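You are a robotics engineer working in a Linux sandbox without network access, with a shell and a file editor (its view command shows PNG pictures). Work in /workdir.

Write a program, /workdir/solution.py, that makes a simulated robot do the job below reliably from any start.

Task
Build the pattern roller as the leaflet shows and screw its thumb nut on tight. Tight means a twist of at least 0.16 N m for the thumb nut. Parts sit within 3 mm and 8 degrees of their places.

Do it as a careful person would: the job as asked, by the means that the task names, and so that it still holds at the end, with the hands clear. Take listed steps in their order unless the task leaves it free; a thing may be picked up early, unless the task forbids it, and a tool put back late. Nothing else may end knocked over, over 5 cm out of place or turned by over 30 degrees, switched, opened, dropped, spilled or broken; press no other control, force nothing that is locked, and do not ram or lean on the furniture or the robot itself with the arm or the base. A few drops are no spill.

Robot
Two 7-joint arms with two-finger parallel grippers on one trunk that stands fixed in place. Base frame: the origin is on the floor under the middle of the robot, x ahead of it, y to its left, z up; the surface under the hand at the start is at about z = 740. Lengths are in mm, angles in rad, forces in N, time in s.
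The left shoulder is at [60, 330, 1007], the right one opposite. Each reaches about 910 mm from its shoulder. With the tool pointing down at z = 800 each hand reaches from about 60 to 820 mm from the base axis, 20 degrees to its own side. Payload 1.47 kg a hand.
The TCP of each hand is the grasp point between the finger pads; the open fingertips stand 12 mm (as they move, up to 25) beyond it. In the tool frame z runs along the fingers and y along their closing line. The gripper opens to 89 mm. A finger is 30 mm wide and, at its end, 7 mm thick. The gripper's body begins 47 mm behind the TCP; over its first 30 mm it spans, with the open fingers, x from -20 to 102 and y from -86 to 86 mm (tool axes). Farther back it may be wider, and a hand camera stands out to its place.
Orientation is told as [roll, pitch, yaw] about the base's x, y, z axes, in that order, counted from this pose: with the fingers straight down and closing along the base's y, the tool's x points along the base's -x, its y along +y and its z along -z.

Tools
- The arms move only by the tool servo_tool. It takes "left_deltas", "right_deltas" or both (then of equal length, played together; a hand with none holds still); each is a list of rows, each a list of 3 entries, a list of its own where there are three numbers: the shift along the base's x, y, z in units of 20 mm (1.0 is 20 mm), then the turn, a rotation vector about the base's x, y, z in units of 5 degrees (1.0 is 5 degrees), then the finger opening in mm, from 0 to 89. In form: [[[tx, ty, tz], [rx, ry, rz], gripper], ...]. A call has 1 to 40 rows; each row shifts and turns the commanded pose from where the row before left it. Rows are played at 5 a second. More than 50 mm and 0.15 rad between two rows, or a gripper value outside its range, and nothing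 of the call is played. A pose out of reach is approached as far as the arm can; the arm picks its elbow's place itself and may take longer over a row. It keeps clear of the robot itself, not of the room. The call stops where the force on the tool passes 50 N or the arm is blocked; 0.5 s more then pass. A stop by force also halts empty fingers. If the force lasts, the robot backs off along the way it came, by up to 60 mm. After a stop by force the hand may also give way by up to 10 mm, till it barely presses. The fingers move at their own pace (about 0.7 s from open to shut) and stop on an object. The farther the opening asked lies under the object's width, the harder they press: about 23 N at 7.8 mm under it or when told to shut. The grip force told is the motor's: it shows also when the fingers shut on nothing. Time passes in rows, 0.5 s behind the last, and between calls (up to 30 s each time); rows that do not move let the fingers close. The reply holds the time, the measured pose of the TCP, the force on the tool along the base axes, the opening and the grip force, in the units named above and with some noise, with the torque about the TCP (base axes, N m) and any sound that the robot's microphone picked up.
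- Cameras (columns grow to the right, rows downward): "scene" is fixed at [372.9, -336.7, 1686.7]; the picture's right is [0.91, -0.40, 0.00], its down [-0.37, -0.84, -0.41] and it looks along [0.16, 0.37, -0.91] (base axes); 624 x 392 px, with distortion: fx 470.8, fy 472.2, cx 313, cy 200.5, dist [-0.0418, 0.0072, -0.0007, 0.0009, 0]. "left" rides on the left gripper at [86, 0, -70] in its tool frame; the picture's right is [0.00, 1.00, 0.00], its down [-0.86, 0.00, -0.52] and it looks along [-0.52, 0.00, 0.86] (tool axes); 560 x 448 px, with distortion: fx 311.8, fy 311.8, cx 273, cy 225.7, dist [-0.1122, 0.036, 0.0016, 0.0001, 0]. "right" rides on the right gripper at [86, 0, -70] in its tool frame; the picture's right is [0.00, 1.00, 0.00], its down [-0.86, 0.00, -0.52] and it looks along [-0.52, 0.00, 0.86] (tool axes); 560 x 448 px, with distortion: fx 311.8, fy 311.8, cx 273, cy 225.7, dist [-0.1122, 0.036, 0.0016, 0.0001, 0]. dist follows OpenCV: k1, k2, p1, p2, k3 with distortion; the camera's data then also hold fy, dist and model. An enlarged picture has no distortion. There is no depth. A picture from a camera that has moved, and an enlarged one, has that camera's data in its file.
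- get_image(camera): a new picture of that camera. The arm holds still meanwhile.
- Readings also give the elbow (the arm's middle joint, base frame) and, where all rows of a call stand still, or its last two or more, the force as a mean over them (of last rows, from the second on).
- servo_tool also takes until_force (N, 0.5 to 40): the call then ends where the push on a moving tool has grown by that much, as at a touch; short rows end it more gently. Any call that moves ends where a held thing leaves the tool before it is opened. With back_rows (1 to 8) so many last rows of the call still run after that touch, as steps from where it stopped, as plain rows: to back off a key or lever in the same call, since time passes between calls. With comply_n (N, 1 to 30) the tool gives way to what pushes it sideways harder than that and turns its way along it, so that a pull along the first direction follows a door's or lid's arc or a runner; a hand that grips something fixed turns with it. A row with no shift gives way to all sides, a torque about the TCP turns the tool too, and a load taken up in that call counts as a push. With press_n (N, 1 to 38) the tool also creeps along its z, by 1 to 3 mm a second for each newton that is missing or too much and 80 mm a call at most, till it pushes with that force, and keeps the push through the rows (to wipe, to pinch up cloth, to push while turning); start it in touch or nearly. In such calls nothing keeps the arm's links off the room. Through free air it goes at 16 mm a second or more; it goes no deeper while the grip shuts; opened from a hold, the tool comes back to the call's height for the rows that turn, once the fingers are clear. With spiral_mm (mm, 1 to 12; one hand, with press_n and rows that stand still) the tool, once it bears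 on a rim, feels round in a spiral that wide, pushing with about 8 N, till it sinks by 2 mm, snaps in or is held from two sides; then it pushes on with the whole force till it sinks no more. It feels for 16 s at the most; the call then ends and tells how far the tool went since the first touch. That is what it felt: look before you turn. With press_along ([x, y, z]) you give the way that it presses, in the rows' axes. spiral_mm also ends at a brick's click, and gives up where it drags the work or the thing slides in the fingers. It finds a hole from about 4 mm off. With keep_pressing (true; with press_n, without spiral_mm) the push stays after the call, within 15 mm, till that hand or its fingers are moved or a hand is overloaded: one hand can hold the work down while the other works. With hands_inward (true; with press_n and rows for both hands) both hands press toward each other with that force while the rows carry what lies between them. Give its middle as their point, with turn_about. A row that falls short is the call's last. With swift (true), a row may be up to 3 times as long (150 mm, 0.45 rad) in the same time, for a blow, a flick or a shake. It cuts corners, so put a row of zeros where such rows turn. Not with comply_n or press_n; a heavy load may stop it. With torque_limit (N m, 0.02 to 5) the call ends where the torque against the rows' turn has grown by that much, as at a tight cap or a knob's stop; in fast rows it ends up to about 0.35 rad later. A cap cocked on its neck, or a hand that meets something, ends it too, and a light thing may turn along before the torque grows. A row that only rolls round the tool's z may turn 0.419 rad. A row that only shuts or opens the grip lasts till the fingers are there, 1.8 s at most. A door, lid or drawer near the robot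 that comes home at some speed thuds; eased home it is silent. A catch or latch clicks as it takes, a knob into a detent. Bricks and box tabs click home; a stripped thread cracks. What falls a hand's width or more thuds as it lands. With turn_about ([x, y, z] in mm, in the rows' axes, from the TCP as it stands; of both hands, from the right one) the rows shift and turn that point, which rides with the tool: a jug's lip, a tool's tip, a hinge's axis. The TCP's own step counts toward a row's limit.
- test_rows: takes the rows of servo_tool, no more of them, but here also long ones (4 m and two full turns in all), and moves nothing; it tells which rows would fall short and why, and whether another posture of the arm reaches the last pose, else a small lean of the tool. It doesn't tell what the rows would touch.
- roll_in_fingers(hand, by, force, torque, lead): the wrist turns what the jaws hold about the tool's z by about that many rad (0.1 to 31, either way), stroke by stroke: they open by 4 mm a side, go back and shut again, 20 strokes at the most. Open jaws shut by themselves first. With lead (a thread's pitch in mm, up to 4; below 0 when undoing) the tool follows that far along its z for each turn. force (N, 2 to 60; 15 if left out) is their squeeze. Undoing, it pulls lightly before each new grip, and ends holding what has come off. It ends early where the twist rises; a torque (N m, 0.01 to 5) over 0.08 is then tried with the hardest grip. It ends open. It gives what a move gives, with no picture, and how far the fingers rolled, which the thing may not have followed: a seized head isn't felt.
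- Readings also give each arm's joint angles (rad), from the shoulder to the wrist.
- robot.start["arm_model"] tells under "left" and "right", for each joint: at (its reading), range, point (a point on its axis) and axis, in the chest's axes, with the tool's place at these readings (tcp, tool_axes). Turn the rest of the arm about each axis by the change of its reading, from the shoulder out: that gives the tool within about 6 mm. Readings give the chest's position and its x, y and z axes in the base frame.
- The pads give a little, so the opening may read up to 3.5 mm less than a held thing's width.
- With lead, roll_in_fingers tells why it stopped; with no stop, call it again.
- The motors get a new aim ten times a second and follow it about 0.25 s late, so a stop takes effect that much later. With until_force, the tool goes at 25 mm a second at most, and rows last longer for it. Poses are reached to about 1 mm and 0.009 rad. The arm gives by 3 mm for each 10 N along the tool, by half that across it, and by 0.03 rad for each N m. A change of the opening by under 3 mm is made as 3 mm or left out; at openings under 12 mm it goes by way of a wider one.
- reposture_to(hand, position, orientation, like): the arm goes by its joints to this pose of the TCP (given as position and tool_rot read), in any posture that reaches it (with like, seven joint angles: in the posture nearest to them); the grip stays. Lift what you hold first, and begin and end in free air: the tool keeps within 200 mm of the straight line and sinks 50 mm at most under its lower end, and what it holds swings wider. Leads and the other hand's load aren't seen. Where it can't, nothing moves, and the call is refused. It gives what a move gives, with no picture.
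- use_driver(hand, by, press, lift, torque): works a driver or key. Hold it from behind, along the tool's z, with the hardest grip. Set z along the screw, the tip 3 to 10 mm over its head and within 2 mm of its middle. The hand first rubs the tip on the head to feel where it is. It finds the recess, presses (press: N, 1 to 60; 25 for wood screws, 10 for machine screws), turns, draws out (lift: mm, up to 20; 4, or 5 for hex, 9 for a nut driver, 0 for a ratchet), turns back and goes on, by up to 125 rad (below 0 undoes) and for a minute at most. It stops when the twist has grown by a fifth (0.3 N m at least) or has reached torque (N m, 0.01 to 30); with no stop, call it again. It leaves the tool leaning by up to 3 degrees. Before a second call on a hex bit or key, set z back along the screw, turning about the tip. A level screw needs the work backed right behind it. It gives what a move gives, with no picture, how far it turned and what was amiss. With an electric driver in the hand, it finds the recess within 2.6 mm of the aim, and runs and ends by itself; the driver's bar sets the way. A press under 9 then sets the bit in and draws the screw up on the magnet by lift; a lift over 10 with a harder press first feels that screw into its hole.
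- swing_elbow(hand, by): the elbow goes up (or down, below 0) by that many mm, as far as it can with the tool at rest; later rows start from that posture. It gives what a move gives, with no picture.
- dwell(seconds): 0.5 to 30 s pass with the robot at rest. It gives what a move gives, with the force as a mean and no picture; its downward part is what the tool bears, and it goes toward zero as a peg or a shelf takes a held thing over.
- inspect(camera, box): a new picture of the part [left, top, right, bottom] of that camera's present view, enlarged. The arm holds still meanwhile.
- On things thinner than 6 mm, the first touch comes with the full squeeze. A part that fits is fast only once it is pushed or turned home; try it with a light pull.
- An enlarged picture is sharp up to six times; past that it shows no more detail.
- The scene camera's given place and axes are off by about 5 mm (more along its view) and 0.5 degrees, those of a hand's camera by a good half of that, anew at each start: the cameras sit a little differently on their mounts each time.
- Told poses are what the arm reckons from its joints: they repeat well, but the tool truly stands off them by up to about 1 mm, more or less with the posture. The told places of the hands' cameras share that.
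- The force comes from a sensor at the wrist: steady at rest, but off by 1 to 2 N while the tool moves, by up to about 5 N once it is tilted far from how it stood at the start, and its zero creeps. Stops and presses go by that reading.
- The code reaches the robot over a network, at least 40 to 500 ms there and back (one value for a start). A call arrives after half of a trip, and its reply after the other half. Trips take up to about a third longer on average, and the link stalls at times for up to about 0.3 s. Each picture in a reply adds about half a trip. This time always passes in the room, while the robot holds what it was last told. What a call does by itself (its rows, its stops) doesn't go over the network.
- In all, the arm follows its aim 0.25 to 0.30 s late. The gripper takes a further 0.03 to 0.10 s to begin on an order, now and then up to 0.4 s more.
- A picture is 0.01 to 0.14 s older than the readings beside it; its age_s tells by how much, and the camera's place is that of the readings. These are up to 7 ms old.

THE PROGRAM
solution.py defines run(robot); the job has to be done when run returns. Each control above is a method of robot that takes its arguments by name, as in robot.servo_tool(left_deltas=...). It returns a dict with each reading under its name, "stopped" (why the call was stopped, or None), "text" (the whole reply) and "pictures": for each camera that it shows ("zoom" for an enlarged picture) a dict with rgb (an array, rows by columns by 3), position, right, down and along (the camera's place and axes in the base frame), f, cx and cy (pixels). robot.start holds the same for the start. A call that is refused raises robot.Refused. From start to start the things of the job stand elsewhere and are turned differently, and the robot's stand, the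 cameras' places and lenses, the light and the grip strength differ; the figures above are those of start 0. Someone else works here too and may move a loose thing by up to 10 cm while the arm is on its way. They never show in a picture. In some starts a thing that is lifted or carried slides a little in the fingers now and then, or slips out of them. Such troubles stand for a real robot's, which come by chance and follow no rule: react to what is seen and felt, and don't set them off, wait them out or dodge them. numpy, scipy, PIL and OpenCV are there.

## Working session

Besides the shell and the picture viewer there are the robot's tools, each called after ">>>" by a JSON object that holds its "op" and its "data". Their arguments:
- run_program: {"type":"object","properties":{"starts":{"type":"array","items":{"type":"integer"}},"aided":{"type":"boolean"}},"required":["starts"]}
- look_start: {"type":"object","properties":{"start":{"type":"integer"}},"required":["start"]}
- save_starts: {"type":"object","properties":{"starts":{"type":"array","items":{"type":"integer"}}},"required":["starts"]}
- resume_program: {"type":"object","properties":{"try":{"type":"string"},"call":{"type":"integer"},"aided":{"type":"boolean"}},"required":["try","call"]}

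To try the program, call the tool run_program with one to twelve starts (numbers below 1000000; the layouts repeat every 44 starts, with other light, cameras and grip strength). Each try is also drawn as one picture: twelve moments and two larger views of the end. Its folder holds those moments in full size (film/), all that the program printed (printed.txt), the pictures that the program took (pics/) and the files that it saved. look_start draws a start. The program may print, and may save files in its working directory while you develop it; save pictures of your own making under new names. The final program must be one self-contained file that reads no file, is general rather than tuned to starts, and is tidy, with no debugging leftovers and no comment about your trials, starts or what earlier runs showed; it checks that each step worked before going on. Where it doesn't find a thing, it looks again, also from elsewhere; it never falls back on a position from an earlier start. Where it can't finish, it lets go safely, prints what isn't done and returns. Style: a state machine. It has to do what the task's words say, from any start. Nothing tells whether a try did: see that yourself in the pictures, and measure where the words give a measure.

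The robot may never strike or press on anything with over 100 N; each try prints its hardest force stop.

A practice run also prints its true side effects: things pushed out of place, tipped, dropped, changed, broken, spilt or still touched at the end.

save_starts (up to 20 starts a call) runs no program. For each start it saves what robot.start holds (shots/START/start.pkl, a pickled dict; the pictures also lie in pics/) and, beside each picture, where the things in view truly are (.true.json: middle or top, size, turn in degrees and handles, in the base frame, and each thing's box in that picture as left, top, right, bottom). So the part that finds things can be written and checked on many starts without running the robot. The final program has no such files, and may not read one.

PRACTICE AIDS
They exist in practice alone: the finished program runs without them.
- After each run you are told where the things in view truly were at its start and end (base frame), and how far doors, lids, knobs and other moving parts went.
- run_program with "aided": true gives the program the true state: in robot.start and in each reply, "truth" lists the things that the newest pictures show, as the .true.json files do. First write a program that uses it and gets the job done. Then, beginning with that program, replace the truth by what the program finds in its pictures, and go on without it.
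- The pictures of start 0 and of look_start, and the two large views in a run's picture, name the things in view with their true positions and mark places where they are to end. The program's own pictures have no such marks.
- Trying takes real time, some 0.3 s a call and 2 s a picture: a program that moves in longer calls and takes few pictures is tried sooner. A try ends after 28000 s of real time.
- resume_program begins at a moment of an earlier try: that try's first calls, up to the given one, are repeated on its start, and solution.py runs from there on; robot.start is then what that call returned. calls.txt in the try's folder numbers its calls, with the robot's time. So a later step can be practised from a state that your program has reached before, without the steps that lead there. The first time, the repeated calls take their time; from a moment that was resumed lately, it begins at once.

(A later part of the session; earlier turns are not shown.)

```bash
cd /workdir; ls -la . src dev runs; wc -l src/*.py; cat src/a_geometry.py src/b_parts.py
```

```text
.:
total 44
drwxr-xr-x  9 agent agent 4096 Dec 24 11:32 .
drwxr-xr-x 22 root  root  4096 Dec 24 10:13 ..
drwxr-xr-x  2 agent agent 4096 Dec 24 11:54 dev
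drwxr-xr-x  2 agent agent 4096 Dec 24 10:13 pics
drwxr-xr-x 20 agent agent 4096 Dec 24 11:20 runs
drwxr-xr-x 50 agent agent 4096 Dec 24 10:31 shots
-rw-r--r--  1 agent agent 5507 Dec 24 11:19 solution.py
drwxr-xr-x  2 agent agent 4096 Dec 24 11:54 src
drwxr-xr-x  3 agent agent 4096 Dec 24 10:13 start0
drwxr-xr-x  2 agent agent 4096 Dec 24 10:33 view

dev:
total 92
drwxr-xr-x 2 agent agent 4096 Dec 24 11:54 .
drwxr-xr-x 9 agent agent 4096 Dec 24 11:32 ..
-rw-r--r-- 1 agent agent 3988 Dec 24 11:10 base.py
-rw-r--r-- 1 agent agent 1616 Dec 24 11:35 cal.py
-rw-r--r-- 1 agent agent 2259 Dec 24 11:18 dims.py
-rw-r--r-- 1 agent agent 2252 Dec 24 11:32 fing.py
-rw-r--r-- 1 agent agent 1988 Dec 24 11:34 fing2.py
-rw-r--r-- 1 agent agent  787 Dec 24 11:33 fing3.py
-rw-r--r-- 1 agent agent 1127 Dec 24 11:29 fix.py
-rw-r--r-- 1 agent agent 1022 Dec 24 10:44 grip.py
-rw-r--r-- 1 agent agent  979 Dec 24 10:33 leaf.py
-rw-r--r-- 1 agent agent 2108 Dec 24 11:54 lib.py
-rw-r--r-- 1 agent agent  800 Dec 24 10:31 mont.py
-rw-r--r-- 1 agent agent  280 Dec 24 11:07 pk.py
-rw-r--r-- 1 agent agent 1277 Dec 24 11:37 t1.py
-rw-r--r-- 1 agent agent 1825 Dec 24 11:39 t2.py
-rw-r--r-- 1 agent agent  865 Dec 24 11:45 t3.py
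-rw-r--r-- 1 agent agent  930 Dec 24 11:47 t4.py
-rw-r--r-- 1 agent agent  736 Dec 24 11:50 t5.py
-rw-r--r-- 1 agent agent 2148 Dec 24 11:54 t6.py
-rw-r--r-- 1 agent agent  871 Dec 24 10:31 truth.py
-rw-r--r-- 1 agent agent 4568 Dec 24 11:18 vis0.py

runs:
total 80
drwxr-xr-x 20 agent agent 4096 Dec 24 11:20 .
drwxr-xr-x  9 agent agent 4096 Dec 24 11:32 ..
drwxr-xr-x  3 agent agent 4096 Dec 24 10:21 002_start1
drwxr-xr-x  4 agent agent 4096 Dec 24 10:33 005_start1
drwxr-xr-x  4 agent agent 4096 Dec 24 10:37 006_start30
drwxr-xr-x  4 agent agent 4096 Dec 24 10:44 007_start0
drwxr-xr-x  4 agent agent 4096 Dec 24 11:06 008_start0
drwxr-xr-x  4 agent agent 4096 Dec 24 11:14 009_start1
drwxr-xr-x  4 agent agent 4096 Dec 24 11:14 009_start15
drwxr-xr-x  4 agent agent 4096 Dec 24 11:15 009_start2
drwxr-xr-x  4 agent agent 4096 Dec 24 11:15 009_start26
drwxr-xr-x  4 agent agent 4096 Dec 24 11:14 009_start28
drwxr-xr-x  4 agent agent 4096 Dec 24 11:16 009_start30
drwxr-xr-x  4 agent agent 4096 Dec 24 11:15 009_start33
drwxr-xr-x  4 agent agent 4096 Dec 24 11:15 009_start37
drwxr-xr-x  4 agent agent 4096 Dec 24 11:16 009_start4
drwxr-xr-x  4 agent agent 4096 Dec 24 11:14 009_start5
drwxr-xr-x  4 agent agent 4096 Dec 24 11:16 009_start7
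drwxr-xr-x  4 agent agent 4096 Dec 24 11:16 009_start9
drwxr-xr-x  4 agent agent 4096 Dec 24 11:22 010_start4

src:
total 64
drwxr-xr-x 2 agent agent  4096 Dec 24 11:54 .
drwxr-xr-x 9 agent agent  4096 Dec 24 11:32 ..
-rw-r--r-- 1 agent agent  6126 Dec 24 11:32 a_geometry.py
-rw-r--r-- 1 agent agent  2283 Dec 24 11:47 b_parts.py
-rw-r--r-- 1 agent agent  8048 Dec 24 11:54 c_vision.py
-rw-r--r-- 1 agent agent 15048 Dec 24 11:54 d_bench.py
-rw-r--r-- 1 agent agent  9642 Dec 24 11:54 e_gripper.py
-rw-r--r-- 1 agent agent  7933 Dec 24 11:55 f_plan.py
  143 src/a_geometry.py
   54 src/b_parts.py
  159 src/c_vision.py
  309 src/d_bench.py
  208 src/e_gripper.py
  156 src/f_plan.py
 1029 total
"""Builds the pattern roller of the leaflet and screws its thumb nut tight.

All parts are bodies of revolution, so each is described by its profile and found by matching
that profile's outline to the edges in the pictures of the hand cameras. A state machine takes
the parts in the leaflet's order: look, grasp, measure in the hand, thread on the axle, check.
Lengths are in mm, angles in degrees, forces in N, all in the base frame unless noted.
"""
from dataclasses import dataclass
from functools import cached_property
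from itertools import product

import cv2
import numpy as np
from scipy.spatial.transform import Rotation

# ---------------------------------------------------------------------------------- geometry

X, Y, UP = np.eye(3)


def unit(vectors):
    return vectors / np.maximum(np.linalg.norm(vectors, axis=-1, keepdims=True), 1e-9)


def across(axis):
    """Two unit vectors at right angles to the axis and to each other."""
    first = unit(np.cross(Y if abs(axis[1]) < 0.9 else X, axis))
    return first, np.cross(axis, first)


def turn(axis, degrees):
    return Rotation.from_rotvec(np.radians(degrees) * np.asarray(axis, float)).as_matrix()


def shortest_turn(source, target):
    normal = np.cross(source, target)
    return turn(unit(normal), angle(source, target))


def angle(first, second):
    return float(np.degrees(np.arccos(np.clip(first @ second, -1, 1))))


def flat(vector):
    return np.asarray(vector, float) * [1, 1, 0]


def grid(reach, pitch, first=X, second=Y):
    """Offsets that cover a square in the plane of two directions."""
    steps = np.arange(-round(reach / pitch), round(reach / pitch) + 1) * pitch
    return (steps[:, None, None] * first + steps[None, :, None] * second).reshape(-1, 3)


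@dataclass
class Pose:
    """Place of a body of revolution: the middle of its foot and the direction of its axis."""
    base: np.ndarray
    axis: np.ndarray

    def at(self, height):
        return self.base + height * self.axis

    @property
    def tilt(self):
        return angle(self.axis, UP)


class Shape:
    """A body of revolution, given by the closed (radius, height) profile of its material."""
    CELL = 0.1

    def __init__(self, profile, plain=()):
        """Corners listed in `plain` show no edge in a picture."""
        self.profile = np.array(profile, float)
        self.radius, self.height = self.profile.max(0)
        self.corners = [corner for index, corner in enumerate(self.profile)
                        if corner[0] > 0 and index not in plain]
        self.sides = list(zip(self.profile, np.roll(self.profile, -1, 0)))
        cells = np.round(self.profile / self.CELL).astype(np.int32) + [0, 1]
        solid = np.zeros(cells.max(0)[::-1] + 3, np.uint8)
        cv2.fillPoly(solid, [cells.astype(np.int32)], 1)
        self.solid = cv2.erode(solid, np.ones((3, 3), np.uint8))

    @staticmethod
    def _circle(radius, height, step):
        phase = np.linspace(0, 2 * np.pi, max(10, int(2 * np.pi * radius / step)), endpoint=False)
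        cos, sin = np.cos(phase), np.sin(phase)
        return (np.stack([radius * cos, radius * sin, np.full_like(cos, height)], 1),
                np.stack([-sin, cos, np.zeros_like(cos)], 1))

    def _visible(self, points, eye):
        """Follows the lines of sight through the material; all in the body's own axes."""
        distances = np.geomspace(0.4, self.height + 2 * self.radius, 24)[:, None]
        path = points[:, None] + unit(eye - points)[:, None] * distances
        row = np.clip(path[..., 2] / self.CELL + 1.5, 0, len(self.solid) - 1)
        column = np.minimum(np.hypot(path[..., 0], path[..., 1]) / self.CELL + 0.5,
                            self.solid.shape[1] - 1)
        return ~self.solid[row.astype(int), column.astype(int)].any(1)

    @staticmethod
    def _facing(pose, eye):
        """The body's axes with x turned toward the eye, and the eye in these axes."""
        toward = eye - pose.base
        out = unit(toward - (toward @ pose.axis) * pose.axis + 1e-6)
        axes = np.array([out, np.cross(pose.axis, out), pose.axis])
        return axes, axes @ toward

    def outline(self, pose, eye, step):
        """Points and directions of the edges and silhouettes that show from the eye."""
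        axes, eye = self._facing(pose, eye)
        pieces = [self._circle(radius, height, step) for radius, height in self.corners]
        for (r0, h0), (r1, h1) in self.sides:
            if h1 - h0 < 2.5 or r0 == 0:
                continue
            cos = (r0 - (r1 - r0) * (h0 - eye[2]) / (h1 - h0)) / max(eye[0], 1e-6)
            if abs(cos) < 1:
                share = np.linspace(0, 1, int((h1 - h0) / step / 2) + 3)[1:-1, None]
                for sin in np.sqrt(1 - cos ** 2) * np.array([1, -1]):
                    foot, top = np.array([[r0 * cos, r0 * sin, h0], [r1 * cos, r1 * sin, h1]])
                    pieces.append((foot + share * (top - foot), unit(top - foot) + 0 * share))
        points, directions = map(np.concatenate, zip(*pieces))
        shown = self._visible(points, eye)
        return pose.base + points[shown] @ axes, directions[shown] @ axes

    def surface(self, pose, step, eye=None):
        """Points spread over the surface; with an eye, those that show from there."""
        axes, own_eye = self._facing(pose, pose.base + X + Y if eye is None else eye)
        rings = []
        for start, end in self.sides:
            count = max(1, round(np.linalg.norm(end - start) / step))
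            shares = (np.arange(count) + (0 if eye is None else 0.5)) / count
            rings += [self._circle(*(start + share * (end - start)), step)[0] for share in shares]
        points = np.concatenate(rings)
        if eye is not None:
            points = points[self._visible(points, own_eye)]
        return pose.base + points @ axes

    def lowest(self, axis):
        """The lowest point, from the middle of the foot, with the axis in that direction."""
        downhill = unit(axis[2] * axis - UP)
        points = self.profile[:, :1] * downhill + self.profile[:, 1:] * axis
        return points[points[:, 2].argmin()]

# ------------------------------------------------------------------------------------- parts

BORE, CHAMFER = 8.6, 0.95


def ring(radius, height, plain=()):
    mouth = BORE + CHAMFER
    return Shape([(mouth, 0), (radius, 0), (radius, height), (mouth, height),
                  (BORE, height - CHAMFER), (BORE, CHAMFER)], plain=(0, *plain))


@dataclass(frozen=True)
class Kind:
    name: str
    shape: Shape
    width: float          # diameter where the fingers hold it
    held: tuple           # the heights between which it has that diameter
    hue: tuple = (0, 360)
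    saturation: tuple = (0, 1)
    brightness: tuple = (0, 1)
    reversible: bool = True
    sure_score: float = 0.73
    least_found: float = 0.4

    def suits(self, colour):
        hue, saturation, brightness = colour
        return ((hue - self.hue[0]) % 360 <= self.hue[1] - self.hue[0]
                and self.saturation[0] <= saturation <= self.saturation[1]
                and self.brightness[0] <= brightness <= self.brightness[1])


PATTERN_RING = ring(25.2, 14)


def pattern_ring(colour, **looks):
    return Kind(f"{colour} ring", PATTERN_RING, 51, (0, 14), sure_score=0.58, least_found=0.22,
                **looks)


CORE = Kind("core", Shape([(4.45, 0), (17, 0), (17, 6), (8, 6), (8, 96.8), (6.45, 100),
                           (4.45, 100)], plain=(3, 4)),
            16, (6, 97), saturation=(0, 0.35), brightness=(0.2, 1), reversible=False,
            sure_score=0.58, least_found=0.35)
BLUE = pattern_ring("blue", hue=(180, 245), saturation=(0.36, 1))
BLACK = pattern_ring("black", saturation=(0, 0.35), brightness=(0, 0.45))
ORANGE = pattern_ring("orange", hue=(8, 60), saturation=(0.4, 1), brightness=(0.3, 1))
PINK = pattern_ring("pink", hue=(290, 365), saturation=(0.15, 1), brightness=(0.3, 1))
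SPACER = Kind("spacer", ring(16, 9), 32, (0, 9), (10, 62), (0.12, 0.8), (0.2, 1))
COLLAR = Kind("end collar", ring(19, 9), 38, (0, 9), saturation=(0, 0.25), brightness=(0.45, 1))
NUT = Kind("thumb nut", Shape([(3.25, 0), (6.5, 0), (6.5, 4), (12, 4), (12.8, 4.9), (12.8, 13.1),
                               (11.85, 14), (3.25, 14)]),
           26, (4, 14), (15, 85), (0.1, 1), reversible=False)
ORDER = (CORE, BLUE, SPACER, BLACK, SPACER, ORANGE, SPACER, PINK, COLLAR, NUT)
```

```bash
cd /workdir; cat src/c_vision.py
```

```text
# ------------------------------------------------------------------------------------ vision

class View:
    """A picture with its camera."""

    def __init__(self, picture, eye_shift=0.0):
        self.rgb = np.asarray(picture["rgb"], np.float32)
        self.smooth = cv2.GaussianBlur(self.rgb, (0, 0), 0.8)
        self.eye = np.asarray(picture["position"], float) + eye_shift
        self.axes = np.array([picture["right"], picture["down"], picture["along"]], float)
        self.focal = np.array([picture["f"], picture.get("fy", picture["f"])])
        self.centre = np.array([picture["cx"], picture["cy"]])
        self.lens = picture.get("dist", np.zeros(5))
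        self.clear = np.ones(self.rgb.shape[:2], np.uint8)
        self._fields = {}

    def project(self, points):
        seen = (points - self.eye) @ self.axes.T
        depth = np.maximum(seen[..., 2], 1.0)
        x, y = seen[..., 0] / depth, seen[..., 1] / depth
        k1, k2, p1, p2, k3 = self.lens
        r2 = x * x + y * y
        radial = 1 + r2 * (k1 + r2 * (k2 + r2 * k3))
        bent = np.stack([x * radial + 2 * p1 * x * y + p2 * (r2 + 2 * x * x),
                         y * radial + 2 * p2 * x * y + p1 * (r2 + 2 * y * y)], -1)
        return bent * self.focal + self.centre

    def edge_geometry(self, points, directions):
        """Pixels of edge points, their change per mm of shift, and the edges' normals."""
        probes = self.project(points[:, None] + np.vstack([np.zeros(3), 0.1 * np.eye(3)]))
        pixels, slopes = probes[:, 0], (probes[:, 1:] - probes[:, :1]) / 0.1
        along = unit(np.einsum("ni,nij->nj", directions, slopes))
        return pixels, slopes, along[:, ::-1] * [1, -1]

    def scale(self, point):
        """Pixels per mm at a point."""
        return self.focal[0] / max((point - self.eye) @ self.axes[2], 1.0)

    def cover(self, corners):
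        """Marks what lies behind a convex body as hidden."""
        hull = cv2.convexHull(np.clip(self.project(corners), -3000, 3000).astype(np.int32))
        cv2.fillConvexPoly(self.clear, hull, 0)

    def frames(self, point):
        pixel = self.project(point)
        return bool(np.all(pixel > 0) and np.all(pixel < self.clear.shape[::-1]))

    def shows(self, points):
        return sample(self.clear, self.project(points)[None], cv2.INTER_NEAREST)[0] > 0

    def colour(self, points):
        """Median hue (degrees), saturation and brightness (0 to 1) of the points."""
        points = points[self.shows(points)]
        if not len(points):
            return np.zeros(3)
        rgb = np.median(sample(self.smooth, self.project(points)[None])[0], 0)
        return cv2.cvtColor(np.float32([[rgb / 255]]), cv2.COLOR_RGB2HSV)[0, 0]

    @cached_property
    def clutter(self):
        """High where edges of several directions meet, as on a small thing."""
        field = self.edge_field(1)
        return (cv2.GaussianBlur(np.linalg.norm(field, axis=2), (0, 0), 7)
                - np.linalg.norm(cv2.GaussianBlur(field, (0, 0), 7), axis=2))

    def edge_field(self, blur):
        """Cosine and sine of twice the direction of the edge at each pixel, 0 where none is."""
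        if blur not in self._fields:
            soft = cv2.GaussianBlur(self.rgb, (0, 0), 0.8 * blur)
            dx = cv2.Sobel(soft, cv2.CV_32F, 1, 0, scale=blur / 8)
            dy = cv2.Sobel(soft, cv2.CV_32F, 0, 1, scale=blur / 8)
            xx, yy, xy = (dx * dx).sum(2), (dy * dy).sum(2), (dx * dy).sum(2)
            field = np.dstack([xx - yy, 2 * xy]) * (self.clear / (xx + yy + 36))[..., None]
            self._fields[blur] = field
        return self._fields[blur]


def sample(image, pixels, method=cv2.INTER_LINEAR):
    return cv2.remap(image, np.ascontiguousarray(pixels, np.float32), None, method)


def even_weights(directions, slopes, normals):
    """Weights that let all edge directions count alike, so that one straight edge earns little."""
    lengths = np.linalg.norm(np.einsum("ni,nij->nj", directions, slopes), axis=1)
    weights = lengths / (np.square(normals @ normals.T) @ lengths + 1e-9)
    return weights / weights.sum()


def edge_scores(view, points, directions, shifts, pitch):
    """How well the points lie on edges (up to 1) for each of the shifts, `pitch` mm apart."""
    pixels, slopes, normals = view.edge_geometry(points, directions)
    field = view.edge_field(max(1, round(0.5 * pitch * view.scale(points.mean(0)))))
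    places = np.float32(shifts) @ np.float32(slopes) + np.float32(pixels)[:, None]
    nx, ny = normals.T
    wanted = np.stack([nx * nx - ny * ny, 2 * nx * ny], 1)
    wanted *= even_weights(directions, slopes, normals)[:, None]
    return (sample(field, places) @ np.float32(wanted[:, :, None])).sum(0)[:, 0]


def scan(view, shape, pose, shifts, pitch):
    return edge_scores(view, *shape.outline(pose, view.eye, 1.5 * pitch + 1), shifts, pitch)


def match_edges(view, points, directions, window):
    """Looks across each edge point for the picture's edge, up to `window` mm away.

    Gives the distances to it (mm), their change with a shift of the points, and weights.
    """
    pixels, slopes, normals = view.edge_geometry(points, directions)
    scale = view.scale(points.mean(0))
    reach = int(max(2, window * scale))
    steps = np.arange(-reach - 2, reach + 3.0)
    lines = pixels[:, None] + normals[:, None] * steps[:, None]
    sideways = (normals[:, ::-1] * [1, -1])[:, None]
    colours = sum(sample(view.smooth, lines + k * sideways) for k in (-1.5, 0, 1.5)) / 3
    contrast = np.linalg.norm(colours[:, 2:] - colours[:, :-2], axis=2) / 2
    before, here, after = contrast[:, :-2], contrast[:, 1:-1], contrast[:, 2:]
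    strength = ((here >= before) & (here > after)) * here ** 2 / (here ** 2 + 9)
    best = np.arange(len(points)), (strength * np.exp(-(steps[2:-2] / reach) ** 2)).argmax(1)
    bend = np.minimum(before[best] - 2 * here[best] + after[best], -1e-6)
    offsets = steps[2:-2][best[1]] + np.clip(0.5 * (before[best] - after[best]) / bend, -1, 1)
    inside = sample(view.clear, lines[:, [0, -1]], cv2.INTER_NEAREST).all(1)
    gains = np.einsum("nij,nj->ni", slopes, normals)
    return offsets / scale, gains / scale, strength[best] * inside


def robust_step(gains, errors, weights, window, sigmas, pull):
    """Least squares that discounts outliers, with a prior of widths `sigmas` around `pull`."""
    prior = np.diag(1 / np.square(sigmas))
    step = np.zeros(len(sigmas))
    for _ in range(4):
        misfit = (errors - gains @ step) / (0.35 * window)
        trust = weights / (1 + misfit ** 2) ** 2 * 30 / len(errors) / (0.15 * window) ** 2
        step = np.linalg.solve(gains.T @ (gains * trust[:, None]) + prior,
                               gains.T @ (trust * errors) + prior @ pull)
    return step


def fit(view, shape, pose, spread, lean, prior=None):
    """Refines a pose on the edges; gives it with the share of the outline that was found.

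    `spread` (mm along x, y, z) and `lean` (degrees) tell how far it may be from the prior pose.
    """
    prior = prior or pose
    half = shape.height / 2
    middle, axis = pose.at(half), pose.axis
    finest = max(0.35, 1.5 / view.scale(middle))
    sigmas = np.r_[spread, np.radians([lean, lean]), 0.006]
    for window in np.maximum(finest, (2.5, 2, 1.5, 1.2, 1, 0.8, 0.6, 0.5, 0.4, 0.35)):
        points, directions = shape.outline(Pose(middle - half * axis, axis), view.eye, 1.0)
        errors, gains, weights = match_edges(view, points, directions, window)
        arms, hinges = points - middle, np.array(across(axis))
        gains = np.c_[gains, np.cross(arms, gains) @ hinges.T, (gains * arms).sum(1)]
        pull = np.r_[prior.at(half) - middle, hinges @ np.cross(axis, prior.axis), 0]
        step = robust_step(gains, errors, weights, window, sigmas, pull)
        middle, axis = middle + step[:3], unit(axis + np.cross(step[3:5] @ hinges, axis))
    found = weights * np.exp(-((errors - gains @ step) / (0.6 * finest)) ** 2)
    return Pose(middle - half * axis, axis), float(found.mean())
```

```bash
cd /workdir; cat src/d_bench.py
```

```text
# ----------------------------------------------------------------------------- the work bench

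TABLE_TOP, BOARD_TOP = 740.0, 749.0
DISC_TOP, SHOULDER, AXLE_TIP = 754.0, 854.0, 865.0
TILE = 72
FRAME_SCORE, LIKELY = 0.3, 0.33
THREAD = [(3, SHOULDER), (3, AXLE_TIP - 0.8), (2.2, AXLE_TIP), (0, AXLE_TIP)]


def on_board(profile, plain=()):
    return Shape(np.array(profile) - [0, BOARD_TOP], plain)


BARE_FRAME = on_board([(0, BOARD_TOP), (22, BOARD_TOP), (22, DISC_TOP), (4, DISC_TOP),
                       (4, SHOULDER), *THREAD], plain=(1,))


class Bench:
    """The work board and what is fixed on it, laid out from the axle along the frame's handle."""
    BOARD = (-70, 210, -310, 310)
    MARGIN = 200
    HANDLE_MIDDLE, HANDLE_TOP = 130, 772
    # from, to along the handle; from, to across it; top
    BLOCKS = ((-31, 13, -31, 31, DISC_TOP), (13, 75, -11, 11, DISC_TOP),
              (74, 194, -15, 15, HANDLE_TOP + 1), (99, 171, -24, 24, 769), (26, 35, 106, 115, 775))
    LEAFLET_FOOT, LEAFLET_SLOPE = 235, 1.2

    def __init__(self, axle, handle):
        self.axle = np.r_[axle[:2], BOARD_TOP]
        self.origin = flat(axle)
        along = unit(flat(handle - axle))
        self.axes = np.array([along, np.cross(UP, along), UP])

    def world(self, local):
        return self.origin + np.asarray(local, float) @ self.axes

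    def local(self, points):
        return (points - self.origin) @ self.axes.T

    def align(self, views):
        """Fits the board's place and turn to its edges."""
        u0, u1, w0, w1 = self.BOARD
        corners = np.array([(u, w, BOARD_TOP) for u, w in ((u0, w0), (u1, w0), (u1, w1), (u0, w1))])
        sides = np.roll(corners, -1, 0) - corners
        share = np.linspace(0.05, 0.95, 25)[:, None, None]
        for window in (7, 5, 4, 3, 3):
            points = self.world(corners + share * sides).reshape(-1, 3)
            directions = np.tile(unit(sides) @ self.axes, (len(share), 1))
            rows = []
            for view in views:
                errors, gains, weights = match_edges(view, points, directions, window)
                outward = np.cross(directions, UP)
                sharp = ((view.eye - points) * outward).sum(1) < 20
                rows.append((np.c_[gains[:, :2], np.cross(points - self.origin, gains)[:, 2]],
                             errors, weights * sharp))
            step = robust_step(*map(np.concatenate, zip(*rows)), window, (2, 2, 0.03), np.zeros(3))
            self.origin = self.origin + [step[0], step[1], 0]
            self.axes = self.axes @ turn(UP, np.degrees(step[2])).T

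    def inside_board(self, points):
        """How far points lie inside the board's edge; below 0 outside."""
        u, w, _ = np.moveaxis(self.local(points), -1, 0)
        u0, u1, w0, w1 = self.BOARD
        return np.min([u - u0, u1 - u, w - w0, w1 - w], 0)

    def ground(self, points):
        return np.where(self.inside_board(points) > 0, BOARD_TOP, TABLE_TOP)

    def rest(self, shape, middles, axis):
        """Where the foot of a body is that lies on the ground, its middle over these points."""
        low = shape.lowest(axis)
        bases = flat(middles - axis * shape.height / 2)
        return bases + (self.ground(bases + low) - low[2])[..., None] * UP

    def area(self, pitch):
        """A grid over the board and the table around it, up to the leaflet."""
        u0, _, w0, w1 = self.BOARD
        us = np.arange(self.LEAFLET_FOOT - pitch / 2, u0 - self.MARGIN - pitch / 2, -pitch)
        ws = np.arange(w0 - self.MARGIN, w1 + self.MARGIN + pitch / 2, pitch)
        return self.world(np.stack(np.broadcast_arrays(us[:, None], ws, BOARD_TOP), -1))

    def on_fixture(self, point):
        u, w, _ = self.local(point)
        return any(u0 - 2 < u < u1 + 2 and w0 - 2 < w < w1 + 2 for u0, u1, w0, w1, _ in self.BLOCKS)

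    def fixtures(self):
        """Points on the tops of the frame, its cleats, the peg and the leaflet."""
        points = [(u, w, top) for u0, u1, w0, w1, top in self.BLOCKS
                  for u in np.linspace(u0, u1, (u1 - u0) // 4 + 2)
                  for w in np.linspace(w0, w1, (w1 - w0) // 4 + 2)]
        points += [(self.LEAFLET_FOOT + run, w, TABLE_TOP + self.LEAFLET_SLOPE * run)
                   for run in range(0, 200, 10) for w in range(-300, 301, 10)]
        return self.world(points)


def teal_bars(view):
    """Middles and directions of teal patches that have the size of the frame's handle."""
    pitch, reach = 1.5, 300
    plane = np.r_[view.eye[:2], Bench.HANDLE_TOP] + grid(reach, pitch)
    plane = plane.reshape(-1, round(2 * reach / pitch) + 1, 3)
    hue, saturation, brightness = cv2.split(
        cv2.cvtColor(sample(view.smooth, view.project(plane)) / 255, cv2.COLOR_RGB2HSV))
    teal = (hue > 155) & (hue < 200) & (saturation > 0.25) & (brightness > 0.12)
    teal = cv2.morphologyEx(np.uint8(teal), cv2.MORPH_OPEN, np.ones((7, 7), np.uint8))
    count, labels = cv2.connectedComponents(teal)
    for label in range(1, count):
        patch = plane[labels == label]
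        variances, directions = np.linalg.eigh(np.cov(patch[:, :2].T))
        width, length = np.sqrt(12 * variances)
        if 15 < width < 45 and 95 < length < 125:
            yield patch.mean(0), np.r_[directions[:, 1], 0]


def find_frame(views):
    """The bench, from the handle and the axle beyond one of its ends; None if not seen."""
    bars = [(np.linalg.norm(view.eye - middle), middle, direction)
            for view in views for middle, direction in teal_bars(view)]
    shifts = grid(14, 1.5)
    for (_, middle, direction), end in product(sorted(bars, key=lambda bar: bar[0]), (-1, 1)):
        base = np.r_[(middle + end * Bench.HANDLE_MIDDLE * direction)[:2], BOARD_TOP]
        scores = vote(views, BARE_FRAME, Pose(base, UP), shifts, 1.5)
        if scores.max() > FRAME_SCORE:
            bench = Bench(base + shifts[scores.argmax()], middle)
            bench.align(views)
            return bench
    return None


def vote(views, shape, pose, shifts, pitch):
    """`scan` over a square of shifts in the nearest views; the best two of them count."""
    side = round(np.sqrt(len(shifts)))
    near = sorted((view for view in views if view.frames(pose.base)),
                  key=lambda view: np.linalg.norm(view.eye - pose.base))[:3]
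    if not near:
        return np.zeros(len(shifts))
    scores = [scan(view, shape, pose, shifts, pitch).reshape(side, side) for view in near]
    lenient = [(score + cv2.dilate(score, np.ones((3, 3), np.uint8))) / 2 for score in scores]
    return np.sort(lenient, axis=0)[-2:].mean(0).ravel()


def leanings(tilts, count):
    """Directions of an axis that leans by each of the tilts to `count` sides."""
    return [turn(UP, 360 * side / count) @ turn(Y, tilt) @ UP
            for tilt in tilts for side in range(count if tilt % 180 else 1)]


def resting_axes(kind):
    """The ways a part may lean, lie or stand on its head."""
    if kind is CORE:
        return leanings((95,), 48) + leanings((20, 88, 102), 24) + [-UP]
    axes = leanings((20, 35, 52, 70), 12) + leanings((90,), 24)
    return axes if kind.reversible else axes + leanings((130, 160, 180), 12)


def candidates(views, bench, shape, axes, places, reach):
    """Resting poses of a shape that show within reach of the places, as (score, shape, pose)."""
    pitch = 2.0
    square = grid(reach, pitch)
    side = round(np.sqrt(len(square)))
    for place, axis in product(places, axes):
        bases = bench.rest(shape, place + square, axis)
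        central = Pose(bases[len(bases) // 2], axis)
        scores = vote(views, shape, central, bases - central.base, pitch)
        peaks = cv2.dilate(scores.reshape(side, side), np.ones((9, 9), np.uint8)).ravel()
        for index in np.flatnonzero((scores == peaks) & (scores > LIKELY)):
            yield float(scores[index]), shape, Pose(bases[index], axis)


def cluttered_places(views, bench):
    """Places on and around the board where the views show some small thing."""
    ground = bench.area(3) + 6 * UP
    pixels = [view.project(ground) for view in views]
    clutter = np.array([sample(view.clutter, at) for view, at in zip(views, pixels)])
    distances = [np.linalg.norm(ground - view.eye, axis=2)
                 + 1000 * (sample(view.clear, at, cv2.INTER_NEAREST) == 0)
                 for view, at in zip(views, pixels)]
    level = np.median(np.take_along_axis(clutter, np.argsort(distances, 0)[:3], 0), 0)
    return ground[(level == cv2.dilate(level, np.ones((9, 9), np.uint8))) & (level > 0.2)]


def colour_of(views, shape, pose):
    view = min(views, key=lambda view: np.linalg.norm(view.eye - pose.base)
               + 1000 * (not view.shows(pose.base[None])[0]))
    return view.colour(shape.surface(pose, 3.0, view.eye))


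def locate(view, kind, bench, guess):
    """The pose of a resting part in a close view, or None if it isn't near the guess."""
    shape, pitch = kind.shape, 1.2
    middles = guess.at(shape.height / 2) + grid(12, pitch)
    trials = []
    for axis in [guess.axis, UP, *resting_axes(kind)]:
        bases = bench.rest(shape, middles, axis)
        central = Pose(bases[len(bases) // 2], axis)
        scores = scan(view, shape, central, bases - central.base, pitch)
        trials.append((scores.max(), Pose(bases[scores.argmax()], axis)))
    trials.sort(key=lambda trial: -trial[0])
    pose, found = max((fit(view, shape, pose, (4, 4, 3), 12) for _, pose in trials[:6]),
                      key=lambda result: result[1])
    if kind.reversible and pose.axis[2] < 0:
        pose = Pose(pose.at(shape.height), -pose.axis)
    level = min((TABLE_TOP, BOARD_TOP), key=lambda top: abs(top - pose.base[2]))
    if pose.tilt < 6 and abs(pose.base[2] - level) < 4.5:
        ray = pose.at(shape.height / 2) - view.eye
        base = pose.at(shape.height / 2) + ray * (level - pose.base[2]) / ray[2]
        pose, found = fit(view, shape, Pose(np.r_[base[:2], level], UP), (3, 3, 0.01), 0.01)
    note("locate", kind.name, pose, found, colour_of([view], shape, pose))
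    return pose if found > kind.least_found and kind.suits(colour_of([view], shape, pose)) else None


@dataclass(eq=False)
class Part:
    kind: Kind
    pose: Pose = None

    @property
    def middle(self):
        return self.pose.at(self.kind.shape.height / 2)

    def overlaps(self, points, radius):
        """Whether, seen from above, something that wide at the points would lie well on it."""
        spine = self.pose.at(np.linspace(0, self.kind.shape.height, 7)[:, None])
        distances = np.linalg.norm(flat(np.atleast_2d(points)[:, None] - spine), axis=2)
        return distances.min() < 0.7 * (radius + self.kind.shape.radius)


class Scene:
    """Where the loose parts lie and which parts are on the axle."""

    def __init__(self, bench):
        self.bench = bench
        self.loose = [Part(kind) for kind in ORDER]
        self.stacked = []
        self.mistaken = []

    def seat(self, count):
        """The pose that a part has on the axle, above the first `count` parts of the order."""
        steps = [6 if kind is CORE else kind.shape.height for kind in ORDER[:count]]
        height = SHOULDER if ORDER[count] is NUT else DISC_TOP + sum(steps)
        return Pose(np.r_[self.bench.axle[:2], height], UP)

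    def stack_points(self):
        bodies = [(BARE_FRAME, Pose(self.bench.axle, UP))]
        bodies += [(kind.shape, self.seat(count)) for count, kind in enumerate(self.stacked)]
        return np.concatenate([shape.surface(pose, 4) for shape, pose in bodies])

    def obstacles(self, but):
        """Points on everything that stands on the board or the table, but for one part."""
        parts = [part.kind.shape.surface(part.pose, 4) for part in self.loose
                 if part is not but and part.pose is not None]
        return np.concatenate([self.bench.fixtures(), self.stack_points(), *parts])

    def update(self, views, complete):
        """Finds the parts that aren't where they were. Views that aren't `complete` can't
        tell that a part is gone, so it then keeps its place unless it shows elsewhere."""
        if self.stacked[1:]:
            for view in views:
                view.cover(self.stack_points())
        missing = [part for part in self.loose if self._is_missing(views, part)]
        shapes = {part.kind.shape for part in missing}
        tiles = self.bench.area(TILE).reshape(-1, 3)
        self._assign(views, missing, lambda kind: kind.sure_score, [
            found for shape in shapes
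            for found in candidates(views, self.bench, shape, [UP], tiles, TILE / 2)])
        if not (missing and complete):
            return
        places = [place for place in cluttered_places(views, self.bench)
                  if not self._taken(place, 12, missing)]
        kinds = {part.kind.shape: part.kind for part in missing}
        self._assign(views, missing, lambda kind: LIKELY, [
            (score - 0.2 * self.bench.on_fixture(pose.at(shape.height / 2)), shape, pose)
            for kind in kinds.values()
            for score, shape, pose in candidates(views, self.bench, kind.shape,
                                                 [UP, *resting_axes(kind)], places,
                                                 max(18, 0.55 * kind.shape.height))])
        for part in missing:
            part.pose = None

    @staticmethod
    def _is_missing(views, part):
        if part.pose is None:
            return True
        outline = part.kind.shape.surface(part.pose, 6)
        showing = [view for view in views if view.shows(outline).mean() > 0.9]
        return bool(showing) and (vote(showing, part.kind.shape, part.pose, grid(4, 2), 2).max()
                                  < 0.8 * part.kind.sure_score)

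    def _taken(self, points, radius, missing):
        return any(part.overlaps(points, radius) for part in self.loose if part not in missing)

    def _assign(self, views, missing, least_score, proposals):
        """Gives the best free proposals to the missing parts and takes these off the list."""
        for score, shape, pose in sorted(proposals, key=lambda proposal: -proposal[0]):
            spine = pose.at(np.linspace(0, shape.height, 7)[:, None])
            takers = [part for part in missing
                      if part.kind.shape is shape and score > least_score(part.kind)
                      and not any(wrong.kind is part.kind and wrong.overlaps(spine, 0)
                                  for wrong in self.mistaken)]
            if not takers or self._taken(spine, shape.radius, missing):
                continue
            colour = colour_of(views, shape, pose)
            takers = [part for part in takers if part.kind.suits(colour)]
            if takers:
                part = min(takers, key=lambda part: 1000 if part.pose is None
                           else np.linalg.norm(part.pose.base - pose.base))
                part.pose = pose
                note("found", part.kind.name, pose, score)
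                missing.remove(part)
```

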